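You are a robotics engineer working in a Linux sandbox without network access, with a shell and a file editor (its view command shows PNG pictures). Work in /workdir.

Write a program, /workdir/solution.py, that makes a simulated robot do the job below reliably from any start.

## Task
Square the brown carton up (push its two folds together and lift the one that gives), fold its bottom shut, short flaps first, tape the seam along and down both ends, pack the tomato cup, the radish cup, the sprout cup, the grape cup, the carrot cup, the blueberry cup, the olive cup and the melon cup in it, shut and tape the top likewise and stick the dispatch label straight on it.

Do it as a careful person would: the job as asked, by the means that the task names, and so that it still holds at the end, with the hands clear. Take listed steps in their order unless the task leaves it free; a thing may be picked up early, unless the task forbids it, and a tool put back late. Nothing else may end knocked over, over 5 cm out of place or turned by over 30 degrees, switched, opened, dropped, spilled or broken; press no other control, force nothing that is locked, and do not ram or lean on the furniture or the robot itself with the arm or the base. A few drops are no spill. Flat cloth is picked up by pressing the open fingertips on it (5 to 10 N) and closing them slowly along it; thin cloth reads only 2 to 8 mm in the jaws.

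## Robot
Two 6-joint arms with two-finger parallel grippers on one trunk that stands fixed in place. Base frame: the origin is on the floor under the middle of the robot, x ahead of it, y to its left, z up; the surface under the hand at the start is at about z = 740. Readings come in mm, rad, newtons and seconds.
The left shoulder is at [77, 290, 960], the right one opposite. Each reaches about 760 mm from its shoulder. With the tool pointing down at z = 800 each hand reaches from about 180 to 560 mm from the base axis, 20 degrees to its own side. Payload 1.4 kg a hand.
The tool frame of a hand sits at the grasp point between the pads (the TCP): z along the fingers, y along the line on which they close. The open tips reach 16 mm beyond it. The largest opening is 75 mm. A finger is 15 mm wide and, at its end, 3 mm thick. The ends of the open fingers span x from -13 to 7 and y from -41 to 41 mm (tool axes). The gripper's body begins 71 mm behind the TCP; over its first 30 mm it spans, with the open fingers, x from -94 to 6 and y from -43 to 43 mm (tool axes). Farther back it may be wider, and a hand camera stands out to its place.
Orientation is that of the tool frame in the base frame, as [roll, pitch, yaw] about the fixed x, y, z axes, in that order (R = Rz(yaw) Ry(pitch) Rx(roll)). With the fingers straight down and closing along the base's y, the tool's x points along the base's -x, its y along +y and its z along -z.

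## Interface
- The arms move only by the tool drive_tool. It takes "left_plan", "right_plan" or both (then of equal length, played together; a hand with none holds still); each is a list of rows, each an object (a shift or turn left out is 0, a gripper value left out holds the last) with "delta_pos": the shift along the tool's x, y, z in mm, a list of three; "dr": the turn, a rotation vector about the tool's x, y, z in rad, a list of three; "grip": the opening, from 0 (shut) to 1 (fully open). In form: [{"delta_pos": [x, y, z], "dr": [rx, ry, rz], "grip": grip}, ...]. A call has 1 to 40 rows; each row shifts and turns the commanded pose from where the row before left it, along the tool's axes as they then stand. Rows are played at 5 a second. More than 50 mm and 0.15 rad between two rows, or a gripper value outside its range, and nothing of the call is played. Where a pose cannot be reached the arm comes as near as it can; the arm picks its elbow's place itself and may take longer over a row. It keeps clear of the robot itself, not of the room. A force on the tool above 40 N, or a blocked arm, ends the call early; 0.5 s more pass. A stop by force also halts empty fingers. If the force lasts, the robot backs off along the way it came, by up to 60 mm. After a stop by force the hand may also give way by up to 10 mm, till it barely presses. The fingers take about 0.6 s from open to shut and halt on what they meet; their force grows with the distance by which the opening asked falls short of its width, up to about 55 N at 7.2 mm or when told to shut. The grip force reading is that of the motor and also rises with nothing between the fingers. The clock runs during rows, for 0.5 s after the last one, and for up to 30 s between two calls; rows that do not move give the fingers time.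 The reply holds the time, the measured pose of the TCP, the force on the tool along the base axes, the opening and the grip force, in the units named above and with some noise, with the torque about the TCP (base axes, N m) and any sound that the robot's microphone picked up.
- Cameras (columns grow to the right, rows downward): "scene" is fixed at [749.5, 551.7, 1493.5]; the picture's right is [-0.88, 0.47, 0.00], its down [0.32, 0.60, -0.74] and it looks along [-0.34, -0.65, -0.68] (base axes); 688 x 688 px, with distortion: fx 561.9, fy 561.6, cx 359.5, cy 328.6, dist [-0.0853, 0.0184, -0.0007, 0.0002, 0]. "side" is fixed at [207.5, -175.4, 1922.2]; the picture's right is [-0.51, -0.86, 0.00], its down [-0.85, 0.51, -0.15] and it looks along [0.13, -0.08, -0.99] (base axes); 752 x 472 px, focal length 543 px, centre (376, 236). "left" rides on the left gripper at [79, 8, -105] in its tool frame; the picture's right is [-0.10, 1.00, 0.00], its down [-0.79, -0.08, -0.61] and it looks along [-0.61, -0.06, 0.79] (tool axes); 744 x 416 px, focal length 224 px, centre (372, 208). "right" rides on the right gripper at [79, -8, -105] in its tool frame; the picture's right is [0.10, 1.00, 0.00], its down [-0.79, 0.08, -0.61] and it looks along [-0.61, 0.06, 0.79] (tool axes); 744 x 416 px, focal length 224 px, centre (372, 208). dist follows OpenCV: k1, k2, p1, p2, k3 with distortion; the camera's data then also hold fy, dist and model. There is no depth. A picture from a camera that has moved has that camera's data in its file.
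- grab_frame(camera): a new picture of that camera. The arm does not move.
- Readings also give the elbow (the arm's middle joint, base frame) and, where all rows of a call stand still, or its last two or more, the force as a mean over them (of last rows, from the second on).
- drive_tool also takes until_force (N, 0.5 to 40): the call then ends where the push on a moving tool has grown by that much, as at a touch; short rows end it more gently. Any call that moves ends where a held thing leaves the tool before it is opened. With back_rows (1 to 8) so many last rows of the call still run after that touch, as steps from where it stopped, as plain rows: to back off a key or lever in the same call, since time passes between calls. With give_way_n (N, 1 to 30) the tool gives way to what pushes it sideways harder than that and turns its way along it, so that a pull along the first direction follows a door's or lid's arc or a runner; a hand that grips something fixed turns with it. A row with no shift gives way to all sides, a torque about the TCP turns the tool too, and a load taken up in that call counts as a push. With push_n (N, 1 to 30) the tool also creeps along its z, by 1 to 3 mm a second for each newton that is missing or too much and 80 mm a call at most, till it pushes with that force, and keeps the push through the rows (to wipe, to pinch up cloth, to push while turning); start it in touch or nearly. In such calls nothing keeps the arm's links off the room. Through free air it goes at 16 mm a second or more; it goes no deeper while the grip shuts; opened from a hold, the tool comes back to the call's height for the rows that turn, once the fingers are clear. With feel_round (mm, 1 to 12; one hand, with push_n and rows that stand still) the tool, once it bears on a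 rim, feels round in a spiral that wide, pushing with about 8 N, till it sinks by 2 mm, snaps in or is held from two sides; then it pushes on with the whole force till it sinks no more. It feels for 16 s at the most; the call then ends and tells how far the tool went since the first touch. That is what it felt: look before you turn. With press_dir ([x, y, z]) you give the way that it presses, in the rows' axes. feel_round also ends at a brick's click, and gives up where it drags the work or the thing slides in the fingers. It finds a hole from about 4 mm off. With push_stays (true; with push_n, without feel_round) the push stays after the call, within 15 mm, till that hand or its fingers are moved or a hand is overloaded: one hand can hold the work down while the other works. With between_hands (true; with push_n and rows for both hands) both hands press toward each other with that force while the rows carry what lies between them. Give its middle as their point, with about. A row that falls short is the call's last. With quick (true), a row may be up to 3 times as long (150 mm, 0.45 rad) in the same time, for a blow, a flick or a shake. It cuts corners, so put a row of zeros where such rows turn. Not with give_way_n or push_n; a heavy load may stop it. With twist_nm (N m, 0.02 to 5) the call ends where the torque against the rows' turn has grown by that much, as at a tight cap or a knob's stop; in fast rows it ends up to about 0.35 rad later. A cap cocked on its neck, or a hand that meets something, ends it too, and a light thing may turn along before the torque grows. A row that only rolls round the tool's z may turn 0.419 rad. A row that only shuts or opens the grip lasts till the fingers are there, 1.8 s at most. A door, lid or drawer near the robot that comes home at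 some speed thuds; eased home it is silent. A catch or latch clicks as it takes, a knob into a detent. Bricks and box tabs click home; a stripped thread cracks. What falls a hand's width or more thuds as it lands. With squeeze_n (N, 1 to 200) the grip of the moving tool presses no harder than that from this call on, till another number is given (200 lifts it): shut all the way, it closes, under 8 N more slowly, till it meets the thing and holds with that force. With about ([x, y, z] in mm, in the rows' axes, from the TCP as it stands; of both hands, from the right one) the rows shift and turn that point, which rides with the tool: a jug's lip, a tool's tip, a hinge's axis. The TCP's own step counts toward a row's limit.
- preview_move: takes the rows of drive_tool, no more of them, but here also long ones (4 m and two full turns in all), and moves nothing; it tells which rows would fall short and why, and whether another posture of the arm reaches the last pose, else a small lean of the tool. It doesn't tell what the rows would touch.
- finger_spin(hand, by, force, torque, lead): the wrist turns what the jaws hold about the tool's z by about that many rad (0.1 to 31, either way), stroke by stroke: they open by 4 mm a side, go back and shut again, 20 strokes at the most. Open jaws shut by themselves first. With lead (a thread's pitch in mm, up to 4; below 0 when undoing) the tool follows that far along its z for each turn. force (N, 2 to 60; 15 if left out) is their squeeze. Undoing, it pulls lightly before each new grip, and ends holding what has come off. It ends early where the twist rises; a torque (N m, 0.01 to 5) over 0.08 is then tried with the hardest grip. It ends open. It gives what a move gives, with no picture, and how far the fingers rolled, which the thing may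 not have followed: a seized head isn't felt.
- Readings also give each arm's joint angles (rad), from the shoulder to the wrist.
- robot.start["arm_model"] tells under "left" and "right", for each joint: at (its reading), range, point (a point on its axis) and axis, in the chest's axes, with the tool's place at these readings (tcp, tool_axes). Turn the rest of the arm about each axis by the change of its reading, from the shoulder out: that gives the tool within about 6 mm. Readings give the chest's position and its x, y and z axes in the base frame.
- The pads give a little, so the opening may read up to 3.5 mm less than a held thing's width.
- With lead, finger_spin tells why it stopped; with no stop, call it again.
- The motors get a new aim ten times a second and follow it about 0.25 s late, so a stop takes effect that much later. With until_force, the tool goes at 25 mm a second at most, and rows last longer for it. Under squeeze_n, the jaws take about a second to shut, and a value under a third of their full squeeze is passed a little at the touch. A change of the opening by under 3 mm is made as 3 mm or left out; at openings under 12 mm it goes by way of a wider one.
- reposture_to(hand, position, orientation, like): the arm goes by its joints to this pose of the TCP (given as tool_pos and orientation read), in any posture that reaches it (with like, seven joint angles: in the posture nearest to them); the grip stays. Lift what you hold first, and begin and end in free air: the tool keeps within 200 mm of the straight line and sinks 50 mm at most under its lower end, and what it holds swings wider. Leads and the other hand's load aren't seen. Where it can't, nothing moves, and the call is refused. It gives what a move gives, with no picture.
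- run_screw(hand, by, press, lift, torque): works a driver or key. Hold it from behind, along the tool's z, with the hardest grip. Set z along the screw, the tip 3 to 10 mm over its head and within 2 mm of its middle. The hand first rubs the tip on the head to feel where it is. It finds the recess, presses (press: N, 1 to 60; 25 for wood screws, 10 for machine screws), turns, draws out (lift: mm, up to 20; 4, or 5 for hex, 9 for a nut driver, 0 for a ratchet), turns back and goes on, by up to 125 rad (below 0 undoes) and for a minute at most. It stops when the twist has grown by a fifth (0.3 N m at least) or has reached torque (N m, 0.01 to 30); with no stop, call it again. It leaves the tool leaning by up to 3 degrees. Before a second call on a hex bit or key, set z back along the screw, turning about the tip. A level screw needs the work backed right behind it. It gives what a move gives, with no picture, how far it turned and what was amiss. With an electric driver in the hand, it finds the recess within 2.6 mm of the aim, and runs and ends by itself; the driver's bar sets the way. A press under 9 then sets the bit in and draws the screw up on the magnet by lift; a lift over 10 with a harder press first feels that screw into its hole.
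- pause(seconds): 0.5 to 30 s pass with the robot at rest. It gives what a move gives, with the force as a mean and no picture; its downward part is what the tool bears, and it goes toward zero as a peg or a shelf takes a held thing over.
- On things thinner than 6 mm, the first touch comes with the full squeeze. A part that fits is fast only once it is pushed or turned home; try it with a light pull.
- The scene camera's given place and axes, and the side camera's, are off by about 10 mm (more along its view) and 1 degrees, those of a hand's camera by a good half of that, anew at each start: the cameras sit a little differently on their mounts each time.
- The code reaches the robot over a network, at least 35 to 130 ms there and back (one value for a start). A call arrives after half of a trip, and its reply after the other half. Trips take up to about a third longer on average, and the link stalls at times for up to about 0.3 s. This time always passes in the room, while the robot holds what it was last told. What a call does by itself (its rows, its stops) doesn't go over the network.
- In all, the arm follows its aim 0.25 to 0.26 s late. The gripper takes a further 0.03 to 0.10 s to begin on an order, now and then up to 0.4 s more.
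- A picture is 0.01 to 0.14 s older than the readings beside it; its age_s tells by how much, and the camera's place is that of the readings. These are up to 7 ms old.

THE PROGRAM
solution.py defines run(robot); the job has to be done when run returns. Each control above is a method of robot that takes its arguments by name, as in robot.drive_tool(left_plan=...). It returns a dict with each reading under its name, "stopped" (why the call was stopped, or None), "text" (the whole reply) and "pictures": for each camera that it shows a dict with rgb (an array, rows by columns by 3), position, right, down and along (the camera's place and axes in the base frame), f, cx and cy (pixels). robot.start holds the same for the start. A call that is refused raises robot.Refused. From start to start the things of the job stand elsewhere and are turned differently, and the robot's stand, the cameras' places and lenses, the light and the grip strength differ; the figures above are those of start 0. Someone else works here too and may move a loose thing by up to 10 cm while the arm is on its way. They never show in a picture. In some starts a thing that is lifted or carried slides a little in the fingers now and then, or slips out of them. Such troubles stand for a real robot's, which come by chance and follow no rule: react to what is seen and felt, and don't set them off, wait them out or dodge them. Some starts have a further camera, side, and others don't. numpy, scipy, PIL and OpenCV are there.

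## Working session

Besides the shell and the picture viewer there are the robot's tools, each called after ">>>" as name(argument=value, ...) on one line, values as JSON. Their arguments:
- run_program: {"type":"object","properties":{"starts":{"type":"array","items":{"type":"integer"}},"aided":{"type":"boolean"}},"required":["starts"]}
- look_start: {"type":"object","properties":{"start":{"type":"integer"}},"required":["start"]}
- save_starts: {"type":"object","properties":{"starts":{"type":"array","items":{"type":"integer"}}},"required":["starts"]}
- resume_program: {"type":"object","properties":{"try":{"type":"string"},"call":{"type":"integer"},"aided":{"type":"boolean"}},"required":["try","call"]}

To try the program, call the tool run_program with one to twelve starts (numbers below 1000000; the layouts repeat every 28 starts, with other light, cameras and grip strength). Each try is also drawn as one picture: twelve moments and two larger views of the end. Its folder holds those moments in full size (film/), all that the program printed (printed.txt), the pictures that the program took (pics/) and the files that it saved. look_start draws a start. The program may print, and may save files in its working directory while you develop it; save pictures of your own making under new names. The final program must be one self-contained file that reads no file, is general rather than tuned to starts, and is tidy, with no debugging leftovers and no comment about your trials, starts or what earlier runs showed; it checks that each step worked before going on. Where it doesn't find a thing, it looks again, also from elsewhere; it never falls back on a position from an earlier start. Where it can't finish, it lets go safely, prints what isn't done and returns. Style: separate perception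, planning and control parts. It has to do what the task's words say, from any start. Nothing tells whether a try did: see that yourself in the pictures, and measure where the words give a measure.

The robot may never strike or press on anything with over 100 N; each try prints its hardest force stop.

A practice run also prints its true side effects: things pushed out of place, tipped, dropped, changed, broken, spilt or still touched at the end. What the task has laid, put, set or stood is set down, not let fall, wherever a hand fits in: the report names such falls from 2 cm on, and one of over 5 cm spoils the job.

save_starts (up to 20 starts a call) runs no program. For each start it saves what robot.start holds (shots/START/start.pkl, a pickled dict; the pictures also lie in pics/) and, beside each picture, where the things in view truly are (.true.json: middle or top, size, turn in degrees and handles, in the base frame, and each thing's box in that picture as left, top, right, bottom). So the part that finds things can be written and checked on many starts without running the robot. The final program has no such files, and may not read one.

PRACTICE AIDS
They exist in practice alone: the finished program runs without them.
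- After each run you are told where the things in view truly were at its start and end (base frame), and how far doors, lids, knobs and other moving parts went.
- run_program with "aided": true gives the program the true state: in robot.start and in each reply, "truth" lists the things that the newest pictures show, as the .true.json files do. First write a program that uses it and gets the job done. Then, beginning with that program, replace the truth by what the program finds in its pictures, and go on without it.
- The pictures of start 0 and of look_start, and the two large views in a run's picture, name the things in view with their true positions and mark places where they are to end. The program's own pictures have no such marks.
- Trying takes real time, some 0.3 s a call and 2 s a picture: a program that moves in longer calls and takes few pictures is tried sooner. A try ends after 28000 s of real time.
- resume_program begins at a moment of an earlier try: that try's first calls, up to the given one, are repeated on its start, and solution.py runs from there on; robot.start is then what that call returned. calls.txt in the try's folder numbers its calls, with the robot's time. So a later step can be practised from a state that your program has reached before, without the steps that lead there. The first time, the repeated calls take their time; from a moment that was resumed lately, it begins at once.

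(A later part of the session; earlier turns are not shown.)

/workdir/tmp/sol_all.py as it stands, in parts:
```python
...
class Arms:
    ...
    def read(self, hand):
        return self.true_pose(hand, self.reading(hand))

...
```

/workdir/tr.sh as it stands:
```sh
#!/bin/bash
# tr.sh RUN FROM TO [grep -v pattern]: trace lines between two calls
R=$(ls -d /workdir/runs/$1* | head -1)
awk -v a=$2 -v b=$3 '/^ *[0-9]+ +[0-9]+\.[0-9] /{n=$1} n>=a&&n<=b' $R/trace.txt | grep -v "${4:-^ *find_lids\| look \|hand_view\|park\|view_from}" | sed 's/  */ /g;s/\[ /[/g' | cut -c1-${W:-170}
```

```bash
cd /workdir && cat src/70_eyes.py src/35_things.py
```

```text
# ======================================================== control: looking

UNSEEN = [box(pose(None, [880, 0, 860]), [260, 900, 150])]
OVERVIEWS = {"left": [(430, 250), (520, 0), (330, 480), (680, 300)], "right": [(430, -450), (520, -150), (330, -650), (620, -500)]}


class Eyes:
    """Takes the cameras to where they see a thing, and keeps the world up to date."""

    def __init__(self, arms):
        self.arms, self.world, self.views = arms, arms.world, []

    def fixed_views(self):
        return [view for view in map(self.arms.look, ("scene", "side")) if view]

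    def hand_view(self, hand, points, eye):
        arms = self.arms
        for seed in (1, 2):
            try:
                arms.travel(hand, plan_view(arms.kin[hand], hand, arms.room(hand), arms.tool_balls(hand), points, eye,
                                            arms.joints(hand), seed))
                break
            except Slip:
                raise
            except Trouble:
                continue
        return arms.look(hand)

    def view_from(self, hand, points, way, distance):
        """A picture from a direction whose y counts toward the hand's own side."""
        return self.hand_view(hand, points, np.mean(points, axis=0) + unit(vec(*way) * vec(1, SIDE[hand], 1)) * distance)

    def overview(self, hand, spot):
        self.arms.park(OTHER[hand])
        return self.view_from(hand, [vec(*spot, TABLE) + heading(way) * 130 for way in range(0, 360, 90)], (-0.25, 0.1, 1), 400)

    def calibrate(self):
        """Each hand looks at the lids in many postures."""
        arms, calibration = self.arms, self.arms.calibration
        for hand in HANDS:
            arms.park(OTHER[hand])
            done = []
            for count, main in ((3, True), (6, True), (3, False)):
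                self.world.cups = {name: p - Z * CUP_HEIGHT for name, p in calibration.lids.items()}
                lids = np.array(list(calibration.lids.values()))
                grouped = np.linalg.norm(lids - np.median(lids, axis=0), axis=1) < 450
                lids = lids[grouped if main else ~grouped & (lids[:, 1] * SIDE[hand] > 0)]
                stops = len(lids) and plan_survey(arms.kin[hand], hand, arms.room(hand), arms.tool_balls(hand), lids, count, done, len(done))
                while stops:
                    done.append(stops.pop(int(np.argmin(np.linalg.norm(np.array(stops) - arms.joints(hand), axis=1)))))
                    with contextlib.suppress(Trouble):
                        arms.travel(hand, arms.kin[hand].forward(done[-1]))
                    calibration.add(arms.look(hand))
                calibration.solve()
                arms.recalibrated()

    def take_stock(self):
        """Finds the things in all pictures so far. Gives the names of those that are missing."""
        world, calibration = self.world, self.arms.calibration
        calibration.refine()
        self.arms.recalibrated()
        views = calibration.views
        world.cups = {name: p - Z * CUP_HEIGHT for name, p in calibration.lids.items()}
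        world.carton, world.gun = find_flat_carton(views), find_gun(views)
        if world.carton is not None:
            world.table = find_table(views, world.carton)
            world.label, world.leaflet = find_label(views, world.table), find_leaflet(views, world.table) or UNSEEN
        things = {"carton": world.carton, "tape gun": world.gun, "label": world.label}
        return [name for name in things if things[name] is None] + [name + " cup" for name in LID_COLOURS if name not in world.cups]

    def survey(self):
        arms, calibration = self.arms, self.arms.calibration
        self.world.leaflet = UNSEEN
        for hand in HANDS:
            arms.park(hand)
        for view in self.fixed_views():
            calibration.add(view)
        for hand in HANDS:
            for spot in OVERVIEWS[hand][:2]:
                calibration.add(self.overview(hand, spot))
        if len(calibration.lids) < 3:
            raise Trouble("the cups are not to be seen")
        self.calibrate()
        if self.take_stock():
            for hand in HANDS:
                for spot in OVERVIEWS[hand][2:]:
                    calibration.add(self.overview(hand, spot))
            missing = self.take_stock()
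            if missing:
                raise Trouble("not found: " + ", ".join(missing))

    def note_cups(self, view, *names):
        """Takes from a picture the places of the named cups on the table, and of others that have been moved."""
        world, found = self.world, find_lids(view)
        for name, lid in found.items():
            standing = name in world.cups and name not in world.packed
            if name in names or (standing and norm(flat(lid - world.cups[name])) > 4 * view.doubt):
                world.cups[name] = lid - Z * CUP_HEIGHT
        return found

    def fit(self, views, or_else=()):
        """Takes the carton from pictures; it may be as believed, or as one of the others. False if it is neither."""
        beliefs = [self.world.carton, *or_else]
        carton, share = fit_carton(views, *beliefs)
        if share < 0.75:
            aside = [belief.but(nudged(belief.T, [*heading(way)[:2] * 60, 0])) for belief in beliefs for way in range(0, 360, 60)]
            carton, share = fit_carton(views, carton, *aside)
        if share > 0.6:
            self.world.carton = carton
        return share > 0.6

    def carton(self, *hands, or_else=()):
        """Looks at the carton with the fixed cameras and those of the named hands, if need be from a second place."""
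        points = corners(self.world.carton.shapes())[::5]
        for way in ((-0.3, 0.55, 0.78), (-0.45, 0.3, 0.85)):
            self.views = [self.view_from(hand, points, way, 400) for hand in hands] + self.fixed_views()
            for view in self.views:
                self.note_cups(view)
            if self.fit(self.views, or_else):
                return self.world.carton
        raise Trouble("the carton is not as it should be")

    def taped(self):
        """Whether the carton, just seen, has tape along its seam and down its right wall."""
        carton = self.world.carton
        wall = self.view_from("right", apply(carton.T, [[HALF_LENGTH, 0, 0], [HALF_LENGTH, 0, HALF_HEIGHT]]), (-0.3, 0.8, 0.5), 230)
        return not (tape_cover([*self.views, wall], carton) < [0.85, 0.6]).any()

    def gun(self):
        for way, distance in (((-0.25, 0, 1), 290), ((-0.3, 0.4, 0.85), 380)):
            view = self.view_from("right", apply(self.world.gun, [[-60, 0, 0], [130, 65, 20], [165, 0, 20]]), way, distance)
            found = find_gun([view] + (self.fixed_views() if distance > 300 else []), self.world.gun)
            if found is not None:
                self.world.gun = found
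                return found
        raise Trouble("the tape gun is not to be seen")

    def label(self):
        L = self.world.label
        for back, up in ((70, 200), (40, 300)):
            view = self.hand_view("right", corners(feeder_shapes(L)), L[:3, 3] - L[:3, 1] * back + Z * up)
            found = find_label([view], self.world.table, L)
            if found is not None:
                self.world.label = found
                return found
        raise Trouble("the label is not on its feeder")

    def stuck_label(self):
        spot = label_spot(self.world.carton)
        return find_stuck_label([self.view_from("left", corners([box(spot, [60, 80, 0])]), (-0.25, 0.3, 1), 260)], spot)

    def cup(self, hand, name):
        """Where a cup stands on the table, or None if it is not seen standing near its last place."""
        lid = self.world.cups[name] + Z * CUP_HEIGHT
        back = unit(flat(self.arms.kin[hand].base - lid))
        for eye in (lid + back * 130 + Z * 250, lid + back * 60 + cross(back, Z) * 60 + Z * 330):
            if name in self.note_cups(self.hand_view(hand, lid, eye), name):
                return self.world.cups[name]
        return None

    def contents(self, hand):
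        """Looks into the carton from above. Gives the names of the cups that stand in it."""
        world, floor = self.world, apply(self.world.carton.T, Z * FLOOR)
        view = self.hand_view(hand, apply(world.carton.T, [[x, y, 60] for x in (-110, 110) for y in (-70, 70)]), floor + Z * 400)
        self.fit([view] + self.fixed_views())
        lids = {name: locate_lid(view, name, world.cups[name] + Z * CUP_HEIGHT, 30) for name in world.packed}
        world.cups.update({name: lid - Z * CUP_HEIGHT for name, lid in lids.items() if lid is not None})
        return [name for name, lid in lids.items() if lid is not None]


# ====================================================== models: the things

CUP_RADIUS, CUP_HEIGHT = 27.0, 60.0
HALF_LENGTH, HALF_WIDTH, HALF_HEIGHT, BOARD, FLAP = 125.0, 85.0, 48.0, 4.0, 86.0
SIDES = ("left", "right", "near", "far")
LABEL_HALF, FEEDER_HEIGHT = vec(38, 57), 75.0
LEAFLET_HALF, LEAFLET_LEAN = vec(2, 210, 163), 36.0
HUB, ROLLER, ROLLER_RADIUS = vec(129.5, 27.5, 24), vec(231, -32, 0), 14.5
GUN_HEIGHT, GUN_WEIGHT, GUN_CENTRE = 29.0, 4.0, vec(95, 15, 0)
GUN_BALLS = np.array([[-45, 0, 0, 22], [-15, 0, 0, 22], [128, 26, 0, 52], [100, 50, 0, 30], [154, 50, 0, 30],
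                      [128, 55, 0, 30], [150, 2, 0, 30], [95, 2, 0, 30], [185, -10, 0, 28], [212, -18, 14, 16],
                      [212, -18, -14, 16], [231, -32, 14, 14], [231, -32, -14, 14]], float)


class Load:
    """What a hand holds: the least opening that it leaves and, in the tool's frame, balls that cover it, its weight
    and where that acts."""

    def __init__(self, name, width=0.0, balls=np.zeros((0, 4)), weight=0.0, centre=(0, 0, 0)):
        self.name, self.width, self.balls = name, width, balls
        self.weight, self.centre = weight, np.asarray(centre, float)


NO_LOAD, FLAP_LOAD = Load(None), Load("carton", 1.2)


def gun_load(grip):
    return Load("tape gun", 15, placed(inv(grip), GUN_BALLS), GUN_WEIGHT, apply(inv(grip), GUN_CENTRE))


class Carton:
    """The carton as a ring of four walls. Its frame has x along the length, toward the robot's right, and z
    through the opening that is being worked on. Flap angles run from 0 (straight on) to 90 (shut)."""

    def __init__(self, T, skew=90.0, upper=None, lower=None):
        self.T, self.skew = T, skew
        self.upper = dict(upper or dict.fromkeys(SIDES, 0.0))
        self.lower = dict(lower or dict.fromkeys(SIDES, 0.0))

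    def but(self, T=None, skew=None, **upper):
        return Carton(self.T if T is None else T, self.skew if skew is None else skew, {**self.upper, **upper},
                      self.lower)

    def wall(self, side):
        """A wall's frame (x along it, y outward, z as the carton's) at its middle, and its half length."""
        slant = vec(cosd(self.skew), sind(self.skew), 0)
        across = vec(slant[1], -slant[0], 0)
        out, middle, half = {"left": (-across, -X * HALF_LENGTH, HALF_WIDTH), "right": (across, X * HALF_LENGTH, HALF_WIDTH),
                             "near": (-Y, -slant * HALF_WIDTH, HALF_LENGTH), "far": (Y, slant * HALF_WIDTH, HALF_LENGTH)}[side]
        return self.T @ pose(axes_zy(Z, out), middle + out * BOARD / 2), half

    def flap(self, side, angle=None, upper=True):
        """A flap's frame on the middle of its crease: x along the crease, y out of its face, z toward its edge."""
        W, half = self.wall(side)
        if angle is None:
            angle = (self.upper if upper else self.lower)[side]
        height = HALF_HEIGHT - (BOARD if half == HALF_WIDTH else 0)
        return W @ pose(None if upper else turn(Y, 180)) @ pose(turn(X, angle), Z * height)

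    def flap_shape(self, side, angle=None, upper=True):
        return box(self.flap(side, angle, upper) @ pose(None, Z * FLAP / 2), [self.wall(side)[1] - 2, BOARD / 2, FLAP / 2])

    def groups(self):
        walls = [box(W, [half + 2, BOARD / 2, HALF_HEIGHT]) for W, half in map(self.wall, SIDES)]
        out = {"carton": walls + [self.flap_shape(side, upper=False) for side in SIDES]}
        return {**out, **{side + " flap": [self.flap_shape(side)] for side in SIDES}}

    def shapes(self):
        return [shape for group in self.groups().values() for shape in group]

    def set_down(self):
        lowest = min(T[2, 3] - np.abs(T[2, :3]) @ half for T, half, _ in self.shapes())
        return self.but(shifted(self.T, Z * (TABLE - lowest)))

    def reframed(self, axis, skew, swap, upper, lower):
        return Carton(self.T @ pose(turn(axis, 180)), skew, *({s: flaps[swap.get(s, s)] for s in SIDES} for flaps in (upper, lower)))

    def turned_over(self):
        """The same carton in a frame whose z goes through the other opening."""
        return self.reframed(X, 180 - self.skew, {"near": "far", "far": "near"}, self.lower, self.upper)

    def turned_round(self):
        """The same carton in a frame whose x goes toward the other end."""
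        return self.reframed(Z, self.skew, {"near": "far", "far": "near", **OTHER}, self.upper, self.lower)


def lying_carton(corner, along, skew):
    """The carton on its long wall, given the left end of that wall on the table and the way along it."""
    middle = corner + along * (HALF_LENGTH + HALF_WIDTH * cosd(skew)) + Z * (BOARD + HALF_WIDTH * sind(skew))
    return Carton(pose(axes_zx(cross(along, Z), along), middle), skew)


def corners(shapes):
    return np.vstack([apply(T, half * np.array(list(itertools.product((-1, 1), repeat=3)))) for T, half, _ in shapes])


def cup_shape(foot):
    return drum(pose(None, foot + Z * CUP_HEIGHT / 2), CUP_RADIUS + 1, CUP_HEIGHT / 2)


def lying_cup_shape(C):
    """C is the cup's frame: at its foot, with z toward the lid."""
    return drum(C @ pose(None, Z * CUP_HEIGHT / 2), CUP_RADIUS + 1, CUP_HEIGHT / 2)


def cup_balls(foot):
    return np.array([[*(foot + Z * height), CUP_RADIUS + 1] for height in (26, 38)])


def gun_shapes(G):
    return [box(G, [60, 12, 20]), drum(G @ pose(None, [128, 26, 2]), 55, 30), drum(G @ pose(None, ROLLER), 15, 28),
            box(G @ pose(turn(Z, -55), [197, 0, 0]), [55, 16, 28]), box(G @ pose(None, [150, -10, -27]), [85, 35, 2])]


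def red_parts(G):
    """The gun's handle, and its hub as a twelve-sided plate."""
    hub = [box(G @ pose(turn(Z, way), HUB), [34.7, 9.3, 0.5]) for way in range(0, 180, 30)]
    return [box(G @ pose(None, [5, 0, -1.5]), [64.5, 10.4, 15.3])] + hub


def feeder_shapes(L):
    """L is the label's frame: y along its length, away from the end that stands out."""
    return [box(L @ pose(None, [0, 26, -FEEDER_HEIGHT / 2]), [60, 59, FEEDER_HEIGHT / 2]), box(L, [*LABEL_HALF, 1])]


class World:
    def __init__(self):
        self.cups, self.carton, self.gun, self.label, self.leaflet = {}, None, None, None, []
        self.table, self.packed, self.fallen = None, [], {}

    def overhang(self, points):
        """How far the points stand out beyond the table; below 0 if they are all on it."""
        T, half, _ = self.table
        return float((np.abs(apply(inv(T), points))[..., :2] - half[:2]).max())

    def groups(self):
        out = dict(FIXED_SHAPES)
        out.update({name: [cup_shape(foot)] for name, foot in self.cups.items()})
        out.update({name: [lying_cup_shape(C)] for name, C in self.fallen.items()})
        if self.carton is not None:
            out.update(self.carton.groups())
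        if self.gun is not None:
            out["gun"] = gun_shapes(self.gun)
        if self.label is not None:
            out["feeder"] = feeder_shapes(self.label)
        if self.leaflet:
            out["leaflet"] = self.leaflet
        return out


def filling(shapes):
    """Points, as balls of no size, that fill the parts of the shapes that are as low as a cup."""
    grid = plane_grid((100, -800), (900, 700), 14.0, 0).reshape(-1, 3)
    balls = np.vstack([np.column_stack([grid + Z * (TABLE + height), np.zeros(len(grid))]) for height in (5, 30, 55)])
    return balls[Room({"shapes": shapes}).gaps(balls).min(0) < 8]
```

```bash
cd /workdir && sed -n 120,220p dev/harness.py; ls runs/107_start29; W=110 ./tr.sh 107 236 262
```

```text
            for t, sig, blob in records(f):
                if off(t, sig) < best + 1e-6: best, ck = off(t, sig), pickle.loads(blob)
        print("resumed at", ck["calls"], "off %.1f" % best)
        job, last = revive(ck, spy), ck["name"]
    spy.arms = job.arms
    return spy, job, last


def true_cups(spy):
    return {n[:-4]: vec(*t["centre"]) - Z * 30 for n, t in spy.truth.items() if n.endswith(" cup")}
calls.txt
ck_311_top.pkl
film
film.png
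looks.pkl
moments.pkl
pics
printed.txt
solution.py
trace.txt
236 442.5 press_through:2438 L[356 3 1003] e[-2 6 -1] a1 F[-3 6 1] o56.4 R[418 -159 1003] e[0 -6 -1] a1 F[5 -5
237 443.8 press_through:2438 L[358 -10 994] e[-1 4 2] a1 F[-6 6 1] o56.0 R[416 -145 993] e[-1 -4 1] a1 F[4 -3 
238 445.4 press_through:2438 L[352 -17 977] e[-2 -2 6] a1 F[-6 4 3] o44.0 R[407 -138 977] e[1 2 5] a1 F[3 0 6]
239 447.4 press_through:2438 L[352 -15 956] e[-4 -6 8] a3 F[-6 2 3] o28.0 R[403 -140 955] e[3 5 5] a3 F[8 2 6]
240 449.4 press_through:2438 L[359 -7 931] e[-5 -8 7] a3 F[0 -4 4] o15.2 R[404 -145 934] e[5 8 6] a3 F[-1 2 4]
241 450.7 press_through:2438 L[368 -1 915] e[3 -7 7] a2 F[2 -1 4] o15.2 R[395 -153 914] e[0 5 3] a2 F[3 2 3] o
242 451.7 press_through:2438 L[371 4 902] e[4 -10 8] a3 F[2 -3 3] o15.2 R[392 -158 900] e[-2 6 2] a3 F[4 3 3] 
243 452.7 press_through:2438 L[371 13 889] e[4 -10 5] a3 F[-4 1 1] o15.2 R[394 -167 889] e[-1 6 3] a3 F[-1 1 4
244 453.7 press_through:2438 L[370 23 881] e[3 -10 5] a3 F[-5 1 2] o15.2 R[396 -176 881] e[0 5 2] a2 F[-4 0 3]
246 468.6 crease_short_f:2460 L[368 -7 935] e[0 1 0] a1 F[3 -4 -2] o15.2 R[400 -150 933] e[0 -2 -2] a1 F[2 0 0
247 470.4 crease_short_f:2461 L[362 62 1024] e[1 0 -1] a1 F[-4 0 -3] o15.2 R[407 -219 1023] e[-1 -1 -1] a0 F[0
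 fit_carton 0.84 at [393. -77. 874.] yaw -81 pitch 0 roll 0 skew 92 up [95, 94, -2, 1] low [0, 0, 0, 0]
 true at [394. -77. 874.] yaw -81 pitch -0 roll -0 skew 92 up [96, 95, -1, -1] low [0, 0, 0, 0]
257 493.1 press_long_fla:2518 L[323 -38 1072] e[-1 -2 1] a0 F[-1 0 3] o34.4 
258 494.5 press_long_fla:2521 L[324 -36 1041] e[-1 -1 0] a0 F[0 1 3] o34.4 
259 495.8 press_long_fla:2521 L[335 -32 1036] e[-1 -2 11] a2 F[-2 -2 4] o34.0 
260 497.0 press_long_fla:2521 L[353 -29 1034] e[0 -4 21] a4 F[-3 -2 7] o33.6 
261 498.2 press_long_fla:2521 L[375 -25 1028] e[2 -3 26] a5 F[-4 1 8] o33.6 
262 499.6 press_long_fla:2521 L[395 -22 1009] e[4 -3 29] a6 F[-1 1 8] o33.6 
```

>>> run_program(starts=[29,94], aided=true)

```text
start 29: the program ran to its end; ended at 665 s after 328 calls; force stops 0; side effects: none; picture: runs/109_start29/film.png
truly, at the start (base frame, mm): brown carton middle [335.0, -35.0, 742.0], turned -90.0 degrees; tomato cup middle [284.0, 150.0, 770.0], turned 17.0 degrees; brown carton inside top [293.0, -35.0, 828.0], turned -90.0 degrees; radish cup middle [228.0, -645.0, 770.0], turned -120.0 degrees; sprout cup middle [343.0, 353.0, 770.0], turned -63.0 degrees; grape cup middle [508.0, 279.0, 770.0], turned 29.0 degrees; carrot cup middle [512.0, -65.0, 770.0], turned -14.0 degrees; blueberry cup middle [619.0, 201.0, 770.0], turned -165.0 degrees; olive cup middle [591.0, 297.0, 770.0], turned 170.0 degrees; melon cup middle [578.0, 90.0, 770.0], turned -9.0 degrees; dispatch label middle [410.0, -575.0, 815.0], turned -90.0 degrees; brown carton left wall middle [335.0, 5.0, 749.0], turned to 2.0 degrees (shut 90.0, open 0.0); brown carton left bottom flap middle [248.0, 5.0, 749.0], turned to 0.0 degrees (shut 90.0, open 0.0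); brown carton back wall middle [335.0, -205.0, 752.0], turned to 178.0 degrees (shut 90.0, open 0.0); brown carton back bottom flap middle [244.0, -205.0, 752.0], turned to 0.0 degrees (shut 90.0, open 0.0); brown carton left top flap middle [422.0, 5.0, 749.0], turned to 0.0 degrees (shut 90.0, open 0.0)
truly, at the end (base frame, mm): brown carton middle [321.0, -91.0, 874.0], turned -82.0 degrees; tomato cup middle [248.0, 226.0, 770.0], turned 30.0 degrees; brown carton inside top [407.0, -79.0, 916.0], turned -82.0 degrees; radish cup middle [228.0, -645.0, 770.0], turned -120.0 degrees; sprout cup middle [343.0, 353.0, 770.0], turned -63.0 degrees; grape cup middle [508.0, 279.0, 770.0], turned 29.0 degrees; carrot cup middle [374.0, 224.0, 770.0], turned -3.0 degrees; blueberry cup middle [619.0, 201.0, 770.0], turned -165.0 degrees; olive cup middle [591.0, 297.0, 770.0], turned 170.0 degrees; melon cup middle [475.0, 398.0, 770.0], turned 26.0 degrees; dispatch label middle [410.0, -575.0, 815.0], turned -90.0 degrees; brown carton left bottom flap middle [396.0, 7.0, 916.0], turned to 93.5 degrees (shut 90.0, open 0.0); brown carton left wall middle [389.0, 49.0, 874.0], turned to 91.7 degrees (shut 90.0, open 0.0); brown carton front bottom flap middle [364.0, -85.0, 922.0], turned to 90.3 degrees (shut 90.0, open 0.0); brown carton right bottom flap middle [418.0, -159.0, 915.0], turned to 94.2 degrees (shut 90.0, open 0.0); brown carton back bottom flap middle [450.0, -67.0, 922.0], turned to 90.4 degrees (shut 90.0, open 0.0)
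truly, parts that move: brown carton left wall turns from 90 (shut) to 0 (open) degrees: 2 at the start, 2 to 121 on the way, 91.7 at the end; brown carton left bottom flap turns from 90 (shut) to 0 (open) degrees: 0 at the start, 0 to 153.8 on the way, 93.5 at the end; brown carton back wall turns from 90 (shut) to 0 (open) degrees: 178 at the start, 45 to 178 on the way, 88.3 at the end; brown carton back bottom flap turns from 90 (shut) to 0 (open) degrees: 0 at the start, -8.2 to 90.4 on the way, 90.4 at the end; brown carton left top flap turns from 90 (shut) to 0 (open) degrees: 0 at the start, 0 to 1.9 on the way, 1 at the end; brown carton back top flap turns from 90 (shut) to 0 (open) degrees: 0 at the start, 0 to 0 on the way, 0 at the end; brown carton front bottom flap turns from 90 (shut) to 0 (open) degrees: 0 at the start, -2.1 to 90.5 on the way, 90.3 at the end; brown carton front top flap turns from 90 (shut) to 0 (open) degrees: 0 at the start, 0 to 0 on the way, 0 at the end
[survey 59] [ready_gun 76] [square_up 203] [stand_up 217] Trouble: a pose is out of the left arm's reach
Trouble: a pose is out of the left arm's reach
Trouble: a pose is out of the left arm's reach
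FAILED in seal_bottom call 328 the carton does not turn on the table

start 94: the program ran to its end; ended at 656 s after 298 calls; force stops 0; side effects: none; picture: runs/109_start94/film.png
truly, at the start (base frame, mm): brown carton middle [485.0, 65.0, 742.0], turned -90.0 degrees; tomato cup middle [374.0, 297.0, 770.0], turned 28.0 degrees; brown carton inside top [443.0, 65.0, 828.0], turned -90.0 degrees; radish cup middle [534.0, -580.0, 770.0], turned 1.0 degrees; sprout cup middle [373.0, 399.0, 770.0], turned 3.0 degrees; grape cup middle [672.0, 159.0, 770.0], turned 95.0 degrees; carrot cup middle [452.0, 387.0, 770.0], turned 155.0 degrees; blueberry cup middle [649.0, 358.0, 770.0], turned -7.0 degrees; olive cup middle [700.0, 28.0, 770.0], turned -163.0 degrees; melon cup middle [806.0, 327.0, 770.0], turned -148.0 degrees; dispatch label middle [560.0, -475.0, 815.0], turned -90.0 degrees; brown carton back bottom flap middle [394.0, -105.0, 752.0], turned to 0.0 degrees (shut 90.0, open 0.0); brown carton front bottom flap middle [394.0, 65.0, 742.0], turned to 0.0 degrees (shut 90.0, open 0.0); brown carton left bottom flap middle [398.0, 105.0, 749.0], turned to 0.0 degrees (shut 90.0, open 0.0); brown carton back wall middle [485.0, -105.0, 752.0], turned to 178.0 degrees (shut 90.0, open 0.0); brown carton left wall middle [485.0, 105.0, 749.0], turned to 2.0 degrees (shut 90.0, open 0.0)
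truly, at the end (base frame, mm): brown carton middle [382.0, -134.0, 874.0], turned -44.0 degrees; tomato cup middle [374.0, 297.0, 770.0], turned 28.0 degrees; brown carton inside top [442.0, -72.0, 916.0], turned -44.0 degrees; radish cup middle [534.0, -580.0, 770.0], turned 1.0 degrees; sprout cup middle [373.0, 399.0, 770.0], turned 3.0 degrees; grape cup middle [672.0, 159.0, 770.0], turned 95.0 degrees; carrot cup middle [452.0, 387.0, 770.0], turned 155.0 degrees; blueberry cup middle [649.0, 358.0, 770.0], turned -7.0 degrees; olive cup middle [700.0, 28.0, 770.0], turned -163.0 degrees; melon cup middle [806.0, 327.0, 770.0], turned -148.0 degrees; dispatch label middle [560.0, -475.0, 815.0], turned -90.0 degrees; brown carton left bottom flap middle [380.0, -10.0, 913.0], turned to 96.9 degrees (shut 90.0, open 0.0); brown carton left wall middle [348.0, 19.0, 874.0], turned to 92.1 degrees (shut 90.0, open 0.0); brown carton front bottom flap middle [412.0, -103.0, 922.0], turned to 90.3 degrees (shut 90.0, open 0.0); brown carton back bottom flap middle [468.0, -35.0, 922.0], turned to 90.4 degrees (shut 90.0, open 0.0); brown carton right bottom flap middle [499.0, -128.0, 917.0], turned to 91.7 degrees (shut 90.0, open 0.0)
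truly, parts that move: brown carton back bottom flap turns from 90 (shut) to 0 (open) degrees: 0 at the start, -7.5 to 90.4 on the way, 90.4 at the end; brown carton front bottom flap turns from 90 (shut) to 0 (open) degrees: 0 at the start, -1.5 to 90.6 on the way, 90.3 at the end; brown carton left bottom flap turns from 90 (shut) to 0 (open) degrees: 0 at the start, 0 to 159.6 on the way, 96.9 at the end; brown carton back wall turns from 90 (shut) to 0 (open) degrees: 178 at the start, 45 to 178 on the way, 87.9 at the end; brown carton left wall turns from 90 (shut) to 0 (open) degrees: 2 at the start, 2 to 117.1 on the way, 92.1 at the end; brown carton left top flap turns from 90 (shut) to 0 (open) degrees: 0 at the start, 0 to 2.6 on the way, 1.2 at the end; brown carton front top flap turns from 90 (shut) to 0 (open) degrees: 0 at the start, 0 to 0.1 on the way, 0.1 at the end; brown carton right bottom flap turns from 90 (shut) to 0 (open) degrees: -0 at the start, -0 to 151.1 on the way, 91.7 at the end
[survey 58] [ready_gun 76] [square_up 156] [stand_up 171] FAILED in seal_bottom call 298 the carton does not turn on the table
```

```bash
cd /workdir && W=200 ./tr.sh 109_start94 228 298 | cut -c1-170; sed -n '/^def plan_steering/,/^def [a-z_]*(/p' src/54_carton_moves.py; sed -n '/^def plan_lay_down/,/^def [a-z_]*(/p' src/54_carton_moves.py
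```

```text
228 478.6 take_gun:2322 R[404 -419 768] e[0 0 1] a0 F[-2 -1 3] o21.8 
229 480.5 take_gun:2327 R[403 -417 859] e[0 3 0] a0 F[1 -2 -7] o21.8 
230 485.2 start_strip:2597 R[476 -345 1021] e[1 0 -1] a0 F[5 -2 -5] o21.8 
231 486.6 roll:2590 R[470 -320 1013] e[1 0 -1] a0 F[4 -2 -6] o21.8 
232 487.9 roll:2590 R[468 -312 1012] e[7 -16 6] a8 F[4 -7 -2] o21.8 
233 490.3 roll:2590 R[468 -299 1051] e[8 -15 4] a8 F[1 -5 -8] o21.8 heard: rip
234 492.0 roll:2590 R[471 -309 1076] e[7 -14 3] a8 F[2 -2 -9] o21.8 heard: rip
235 493.6 roll:2590 R[472 -314 1084] e[0 1 -2] a0 F[-6 1 -6] o21.8 
236 495.4 roll:2590 R[469 -306 1104] e[0 1 -2] a1 F[0 0 -7] o21.8 
237 497.5 roll:2590 R[463 -287 1096] e[1 1 2] a0 F[-3 0 -4] o21.8 
238 499.3 roll:2590 R[463 -286 1092] e[6 2 27] a6 F[-1 -1 5] o21.8 heard: rip
239 502.1 roll:2590 R[453 -235 1108] e[9 3 34] a8 F[0 -2 0] o21.8 heard: rip
240 506.4 roll:2590 R[432 -144 1125] e[10 4 40] a9 F[0 -3 2] o21.8 heard: rip, rip
241 511.0 lay_strip:2614 L[394 145 985] e[0 0 0] a1 F[3 -4 -1] o34.2 
243 521.8 roll:2590 R[408 -38 1123] e[5 -1 26] a5 F[-2 -4 4] o21.8 heard: rip, rip
244 525.2 roll:2590 R[391 37 1115] e[3 -3 17] a3 F[-2 -5 3] o21.8 heard: rip, rip, rip
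245 527.7 roll:2590 R[380 88 1110] e[2 -4 14] a3 F[-1 -6 1] o21.8 heard: rip
246 529.5 roll:2590 R[372 121 1109] e[2 -3 14] a2 F[-2 -4 2] o21.8 heard: rip
247 530.9 roll:2590 R[374 114 1124] e[1 1 -1] a0 F[-1 1 -8] o21.8 
248 533.2 roll:2590 R[385 54 1188] e[1 0 1] a1 F[2 6 -2] o21.8 
249 535.2 roll:2590 R[396 4 1224] e[2 1 0] a1 F[0 1 -8] o21.8 heard: snap
250 542.8 leave_gun:2331 R[403 -417 861] e[1 0 2] a0 F[1 0 -3] o21.8 
251 544.6 leave_gun:2332 R[403 -415 770] e[1 2 1] a0 F[-2 0 -2] o21.8 
252 545.4 let_go:1952 R[402 -414 769] e[0 2 0] a0 F[1 0 0] o21.8 
253 546.9 let_go:1953 R[402 -414 769] e[0 2 0] a0 F[0 -1 1] o51.8 
254 548.5 leave_gun:2335 R[404 -415 877] e[2 2 -2] a0 F[-2 0 -3] o51.8 
 fit_carton 0.97 at [408. -72. 874.] yaw -77 pitch 0 roll 0 skew 93 up [95, 91, 88, 90] low [0, 0, 0, 0]
 true at [408. -71. 874.] yaw -77 pitch -0 roll 0 skew 92 up [97, 92, 90, 90] low [0, 0, 0, 0]
 tape_cover [1.0, 1.0]
263 566.8 carry_by_tips:2431 L[461 5 969] e[0 0 1] a0 F[7 -5 3] o0.0 
264 569.0 carry_by_tips:2431 R[346 -147 969] e[2 1 2] a1 F[-2 -1 -1] o0.0 
265 570.0 carry_by_tips:2432 L[460 6 944] e[0 1 -2] a0 F[8 -6 2] o0.0 R[344 -147 947] e[0 1 1] a0 F[0 0 1] o0.0 
266 571.8 carry_by_tips:2434 L[459 8 938] e[7 -5 11] a3 F[-6 4 10] o0.0 R[340 -150 938] e[7 4 7] a2 F[0 0 16] o0.0 
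267 578.4 carry_by_tips:2435 L[364 -1 938] e[26 -5 9] a7 F[6 3 7] o0.0 R[431 -164 937] e[-19 -1 8] a5 F[-7 -1 14] o0.0 
268 579.9 carry_by_tips:2436 L[348 -5 966] e[1 0 -2] a1 F[0 2 -3] o0.0 R[463 -157 968] e[2 1 0] a0 F[-4 -1 -2] o0.0 
 fit_carton 0.97 at [415. -77. 874.] yaw -54 pitch 0 roll 0 skew 93 up [95, 91, 88, 89] low [0, 0, 0, 0]
 true at [413. -76. 874.] yaw -53 pitch -0 roll 0 skew 92 up [97, 92, 90, 90] low [0, 0, 0, 0]
275 598.1 carry_by_tips:2431 L[446 -1 969] e[-1 -1 1] a1 F[-9 6 -4] o0.0 
276 603.1 carry_by_tips:2431 R[370 -149 968] e[1 1 0] a0 F[-5 -2 -2] o0.0 
277 604.1 carry_by_tips:2432 L[445 1 943] e[-2 0 -3] a1 F[6 -5 2] o0.0 R[369 -149 946] e[0 1 0] a0 F[0 1 2] o0.0 
278 605.9 carry_by_tips:2434 L[445 3 937] e[6 -5 10] a3 F[-5 4 11] o0.0 R[367 -151 937] e[9 4 7] a3 F[-4 -1 16] o0.0 
279 611.2 carry_by_tips:2435 L[381 -4 937] e[22 -8 8] a6 F[4 -2 9] o0.0 R[402 -148 936] e[-26 12 7] a7 F[-4 4 22] o0.0 
280 612.8 carry_by_tips:2436 L[367 -4 965] e[0 1 -3] a1 F[0 1 -2] o0.0 R[440 -154 966] e[1 1 -2] a1 F[-1 0 -3] o0.0 
 fit_carton 0.97 at [439. -70. 874.] yaw -46 pitch 0 roll 0 skew 93 up [95, 91, 88, 89] low [0, 0, 0, 0]
 true at [437. -69. 874.] yaw -46 pitch 0 roll 0 skew 92 up [97, 92, 90, 90] low [0, 0, 0, 0]
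287 629.3 carry_by_tips:2431 L[462 6 967] e[-1 2 0] a0 F[-9 7 -4] o0.0 
288 635.0 carry_by_tips:2431 R[401 -146 968] e[1 1 0] a0 F[-4 -2 -2] o0.0 
289 636.0 carry_by_tips:2432 L[461 6 943] e[-1 2 -3] a1 F[7 -6 2] o0.0 R[400 -147 947] e[0 0 1] a0 F[1 -1 2] o0.0 
290 637.7 carry_by_tips:2434 L[460 7 938] e[7 -4 11] a3 F[-5 5 10] o0.0 R[397 -149 938] e[8 3 8] a2 F[-3 -1 11] o0.0 
291 643.1 carry_by_tips:2435 L[384 -9 938] e[23 -9 9] a7 F[1 3 6] o0.0 R[407 -154 937] e[-17 10 8] a5 F[-4 3 20] o0.0 
292 644.7 carry_by_tips:2436 L[371 -8 966] e[1 0 -2] a0 F[-3 5 -2] o0.0 R[436 -158 967] e[0 1 -1] a0 F[-2 -1 -3] o0.0 
 fit_carton 0.97 at [441. -70. 874.] yaw -44 pitch 0 roll 0 skew 93 up [95, 91, 88, 89] low [0, 0, 0, 0]
 true at [440. -69. 874.] yaw -44 pitch 0 roll 0 skew 92 up [97, 92, 90, 90] low [0, 0, 0, 0]
 Traceback (most recent call last):
 File "solution.py", line 3149, in steps
 try: getattr(job, name)()
 ~~~~~~~~~~~~~~~~~~^^
 File "solution.py", line 2821, in seal_bottom
 self.seal(self.site)
 ~~~~~~~~~^^^^^^^^^^^
 File "solution.py", line 2813, in seal
 self.steer(site @ pose(turn(Z, 90)), 35, 15)
 ~~~~~~~~~~^^^^^^^^^^^^^^^^^^^^^^^^^^^^^^^^^^
 File "solution.py", line 2803, in steer
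 self.insist(lambda: self.folding.steer(goal), there, "the carton does not turn on the table")
 ~~~~~~~~~~~^^^^^^^^^^^^^^^^^^^^^^^^^^^^^^^^^^^^^^^^^^^^^^^^^^^^^^^^^^^^^^^^^^^^^^^^^^^^^^^^^^
 File "solution.py", line 2709, in insist
 raise Trouble(failure)
<run_path>.Trouble: the carton does not turn on the table

def plan_steering(kins, carton, room, goal):
    """The touches by which two fingertips, pressed on the shut carton's top, turn and slide it to the goal."""
    last = carton.but(goal).set_down().T
    spoke = carton.T[:3, :3].T @ heading(90 - wrap(bearing(last[:3, 0]) - bearing(carton.T[:3, 0])) / 2)
    spoke /= np.abs(spoke / [105, 72, 1]).max()
    path = [blend(carton.T, last, s) for s in np.linspace(0, 1, 7)]

    def touches(hand, head):
        places = np.array([apply(T, spoke * SIDE[hand] + Z * (HALF_HEIGHT + BOARD / 2)) for T in path])
        drags = [0.38 * way / max(norm(way), 2) for way in np.gradient(places, axis=0)]
        return [Touch(tool_at(place, down(place, head, 22)[:3, :3], TIP), place, drag - Z, 0.0)
                for place, drag in [(places[0], 0), *zip(places, drags), (places[-1], 0)]]

    def trouble(heads):
        values = []
        for pair in list(zip(*map(touches, HANDS, heads)))[1::3]:
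            strains, arms = zip(*[strain(kins[hand], touch.off(15), room, hand_balls(hand, 0)) for hand, touch in zip(HANDS, pair)])
            values += [*strains, 0 if max(strains) > 5 else 1 - arm_gap(*arms) / 50]
        return max(values) + 0.3 * np.mean(values)

    heads, _ = minimise(trouble, [(left, right) for left in (-60, -30, 0) for right in (0, 30, 60)], (10, 10), rounds=5)
    return list(zip(*map(touches, HANDS, heads)))


# ==================================================== planning: folding the flaps

HOOK_KEYS = np.array([[0, 35, 11, 0, 56, 20], [45, 35, 11, 0, 56, 20], [60, 36, 8, 25, 44, 16], [90, 36, 0, 80, 14, 4],
                      [120, 28, 0, 90, 14, 0], [155, 16, 0, 90, 14, 0]], float)


def hook(carton, hand, angle, off=0.0, radius=63.0):
def plan_lay_down(kins, carton, room, goal):
    """The touches by which both hands lift the standing carton beside its middle, so that it swings over between
    their tips, and lay it at the goal."""
    last = carton.but(goal).set_down().T
    tilted = [last @ about([0, HALF_WIDTH + BOARD, -HALF_HEIGHT - FLAP], X, angle) for angle in (45, 30, 15, 0)]
    path = [carton.T, shifted(carton.T, Z * 35), shifted(tilted[0], Z * 8), *tilted]

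    def touches(p):
        return [[end_pinch(C, hand, [0, *p[:2]], *p[2 + 2 * k:4 + 2 * k]) for k, hand in enumerate(HANDS)] for C in path]

    def trouble(p):
        stations, values = touches(p), []
        for k, hand in enumerate(HANDS):
            first, top, end = (stations[n][k] for n in (0, 2, -1))
            values.append(max(strain(kins[hand], T, room, hand_balls(hand, 0))[0]
                              for T in (first.off(30), first.T, top.T, end.T, end.off(30))))
        beyond = np.maximum(0, np.abs(p - [-50, 0, 45, 20, 45, 20]) - [12, 24, 90, 5, 90, 5]).sum()
        return max(values) + 0.3 * min(values) + beyond / 4 + (p[0] + p[1]) / 130

    seeds = [(-45, up, left, 23, right, 23) for up in (0, 20) for left in (25, 45, 65) for right in (45, 70)]
    return touches(minimise(trouble, seeds, (5, 8, 10, 2, 10, 2), rounds=16)[0])


def plan_steering(kins, carton, room, goal):
```

```bash
cd /workdir && show(){ python3 - "$@" <<'E'
import ast,sys,glob
for f in sorted(glob.glob('/workdir/src/*.py')):
    s=open(f).read()
    for n in ast.walk(ast.parse(s)):
        if isinstance(n,(ast.FunctionDef,ast.ClassDef)) and n.name in sys.argv[1:]: print('#',f[13:]); print(ast.get_source_segment(s,n,padded=True))
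E
}; declare -f show > tmp/show.sh; echo 'show "$@"' >> tmp/show.sh; chmod +x tmp/show.sh; bash tmp/show.sh down end_pinch Touch strain arm_gap lies_near work_space plan_site minimise hand_balls; W=150 ./tr.sh 109_start29 300 328 | cut -c1-150
```

```text
# 10_geometry.py
def down(p, head=0.0, lean=0.0):
    """A tool pose with the fingers down, leaning toward `head`, and closing across that way."""
    return pose(turn(Z, head) @ turn(Y, -lean) @ axes_zx(-Z, -X), p)
# 10_geometry.py
def lies_near(T, goal, far, angle):
    """Whether a thing on the table is within so many mm and degrees of a place."""
    return norm(flat(T[:3, 3] - goal[:3, 3])) < far and abs(wrap(bearing(T[:3, 0]) - bearing(goal[:3, 0]))) < angle
# 10_geometry.py
def minimise(cost, seeds, spread, rounds=14, brood=14, seed=1):
    """A small evolution strategy: the best parameters near the seeds, and their cost."""
    random = np.random.default_rng(seed)
    spread = np.asarray(spread, float)
    pool = sorted(((cost(np.asarray(s, float)), k, np.asarray(s, float)) for k, s in enumerate(seeds)))
    for k in range(rounds):
        parents = pool[:max(1, 4 - 4 * k // rounds)]
        scale = 0.85 ** (k * 14 / rounds)
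        for j in range(brood):
            child = parents[j % len(parents)][2] + random.normal(0, 1, len(spread)) * spread * scale
            pool.append((cost(child), len(seeds) + k * brood + j, child))
        pool = sorted(pool)[:4]
    return pool[0][2], pool[0][0]
# 30_body.py
def hand_balls(hand, opening):
    """Balls (x, y, z, radius) that cover a hand, in its tool frame; the fingers' balls come first."""
    one = FINGER_BALLS + vec(0, opening / 2, 0, 0)
    return np.vstack([one, one * vec(1, -1, 1, 1), PALM_BALLS, np.append(CAMERA_IN_TOOL[hand], 20)])
# 30_body.py
def arm_gap(a, b):
    """The free distance between the balls of two arms, less what the robot itself keeps round their links."""
    reach = [balls[:, 3] + np.pad(LINK_MARGINS, (len(balls) - len(LINK_MARGINS), 0)) for balls in (a, b)]
    return float((np.sqrt(((a[:, None, :3] - b[None, :, :3]) ** 2).sum(2)) - reach[0][:, None] - reach[1]).min())
# 50_paths.py
def strain(kin, T, room, tool_balls, skip=None, want=25.0):
    """How awkward a tool pose is: 0 with room to spare, 1 at a joint's end or in touch, more beyond.
    The balls that `skip` picks may touch. Also gives the arm's balls."""
    q = kin.inverse(T)
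    if q is None:
        return 6 + norm(T[:3, 3] - kin.base) / 200, None
    balls = arm_balls(kin, q, tool_balls)
    tested = balls if skip is None else np.delete(balls, skip, 0)
    return max(0.0, 1 - kin.margin(q) / 0.35, 1 - room.clearance(tested) / want), balls
# 54_carton_moves.py
class Touch:
    """A hand's pose on the work: the place where it touches, the way in which it pushes, and its opening."""

    def __init__(self, T, place, push, opening):
        self.T, self.place, self.push, self.opening = T, place, push, opening

    def pressing(self, kin, force):
        return kin.loaded(self.T, self.push * force, self.place)

    def off(self, distance):
        return shifted(self.T, -self.push * distance)
# 54_carton_moves.py
def end_pinch(C, hand, pivot, way, lean):
    """The shut fingers' end on the hand's own end wall, on a line through the pivot. They lean from the wall's normal
    toward the far side, or by `way` degrees below it."""
    inward = unit(flat(C[:3, 0])) * SIDE[hand]
    aside = cross(Z, inward) * SIDE[hand] * cosd(way) - Z * sind(way)
    place = apply(C, pivot) - inward * (HALF_LENGTH + BOARD)
    R = axes_zx(inward * cosd(lean) + aside * sind(lean), -aside)
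    return Touch(tool_at(place, R, TIP), place, inward, 0.0)
# 54_carton_moves.py
def plan_site(world):
    """Where the carton stands to be folded and taped: on the table, as near as may be to where the arms work best."""
    def site(p):
        return pose(turn(Z, p[2]), [p[0], p[1], TABLE + HALF_HEIGHT + FLAP])

    def cost(p):
        feet = apply(site(p), [[x * HALF_LENGTH, y * HALF_WIDTH, 0] for x in (-1, 1) for y in (-1, 1)])
        return norm((p - best) * [1, 0.6, 3]) + 10 * max(0, world.overhang(feet) + 15)

    best = vec(410, -82, -88)
    own = vec(*world.carton.T[:2, 3], bearing(world.carton.T[:3, 0]))
    return site(minimise(cost, [best, own], (25, 25, 6), rounds=30)[0])
# 54_carton_moves.py
def work_space(kins, carton, site):
    """The shapes that the carton passes through from lying flat to being packed, and balls for the hands that open it."""
    plan, stages = Squaring(handy_place(carton, site), site), plan_fetch(kins, carton, site)
    tubes = [stage.carton(2) for stage in stages] + [plan.carton(skew, plan.slide) for skew in (30, 90, 150)]
    tips = [stage.beside_folds(3) for stage in stages]
    tips += [plan.beside_folds(3), plan.rise(60, 9), plan.rise(105, 6), (plan.tip(plan.slide - 30, 20, 40), plan.beside_folds(3)[1])]
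    shapes = [box(site @ pose(None, [-20, 15, 0]), [HALF_LENGTH + 65, HALF_WIDTH + 85, 150]),
              drum(shifted(site, X * 8), 180, 150), box(shifted(plan.beside_folds(3)[1], Z * 15), [60, 22, 10])]
    return shapes + [shape for tube in tubes for shape in tube.shapes()], \
        np.vstack([placed(T, hand_balls(hand, 0)) for pair in tips for hand, T in zip(HANDS, pair)])
300 627.3 let_go:1953 R[267 -505 770] e[-2 2 1] a1 F[0 0 1] o51.6 
301 628.9 leave_gun:2335 R[266 -505 876] e[-4 2 -3] a1 F[0 1 -3] o51.6 
 fit_carton 0.95 at [405. -78. 874.] yaw -82 pitch 0 roll 0 skew 92 up [92, 93, 88, 90] low [0, 0, 0, 0]
 true at [407. -76. 874.] yaw -82 pitch 0 roll 0 skew 92 up [94, 94, 90, 90] low [0, 0, 0, 0]
 tape_cover [1.0, 1.0]
 ?? carry_by_tips:2431 left [461. -3. 968.] j2 -0.06 far flap/b0 29 arm 186: a pose is out of the left arm's reach
 fit_carton 0.96 at [407. -77. 874.] yaw -82 pitch 0 roll 0 skew 92 up [92, 93, 87, 91] low [0, 0, 0, 0]
 true at [407. -76. 874.] yaw -82 pitch -0 roll -0 skew 92 up [94, 94, 90, 90] low [0, 0, 0, 0]
 ?? carry_by_tips:2431 left [463. -2. 968.] unreachable: a pose is out of the left arm's reach
 fit_carton 0.95 at [406. -78. 874.] yaw -82 pitch 0 roll 0 skew 92 up [92, 93, 86, 91] low [0, 0, 0, 0]
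 true at [407. -76. 874.] yaw -82 pitch 0 roll 0 skew 92 up [94, 94, 90, 90] low [0, 0, 0, 0]
 ?? carry_by_tips:2431 left [462. -3. 968.] unreachable: a pose is out of the left arm's reach
 fit_carton 0.94 at [407. -78. 874.] yaw -82 pitch 0 roll 0 skew 92 up [92, 93, 85, 92] low [0, 0, 0, 0]
 true at [407. -76. 874.] yaw -82 pitch 0 roll 0 skew 92 up [94, 94, 90, 90] low [0, 0, 0, 0]
 Traceback (most recent call last):
 File "solution.py", line 3149, in steps
 try: getattr(job, name)()
 ~~~~~~~~~~~~~~~~~~^^
 File "solution.py", line 2821, in seal_bottom
 self.seal(self.site)
 ~~~~~~~~~^^^^^^^^^^^
 File "solution.py", line 2813, in seal
 self.steer(site @ pose(turn(Z, 90)), 35, 15)
 ~~~~~~~~~~^^^^^^^^^^^^^^^^^^^^^^^^^^^^^^^^^^
 File "solution.py", line 2803, in steer
 self.insist(lambda: self.folding.steer(goal), there, "the carton does not turn on the table")
 ~~~~~~~~~~~^^^^^^^^^^^^^^^^^^^^^^^^^^^^^^^^^^^^^^^^^^^^^^^^^^^^^^^^^^^^^^^^^^^^^^^^^^^^^^^^^^
 File "solution.py", line 2709, in insist
 raise Trouble(failure)
<run_path>.Trouble: the carton does not turn on the table
```

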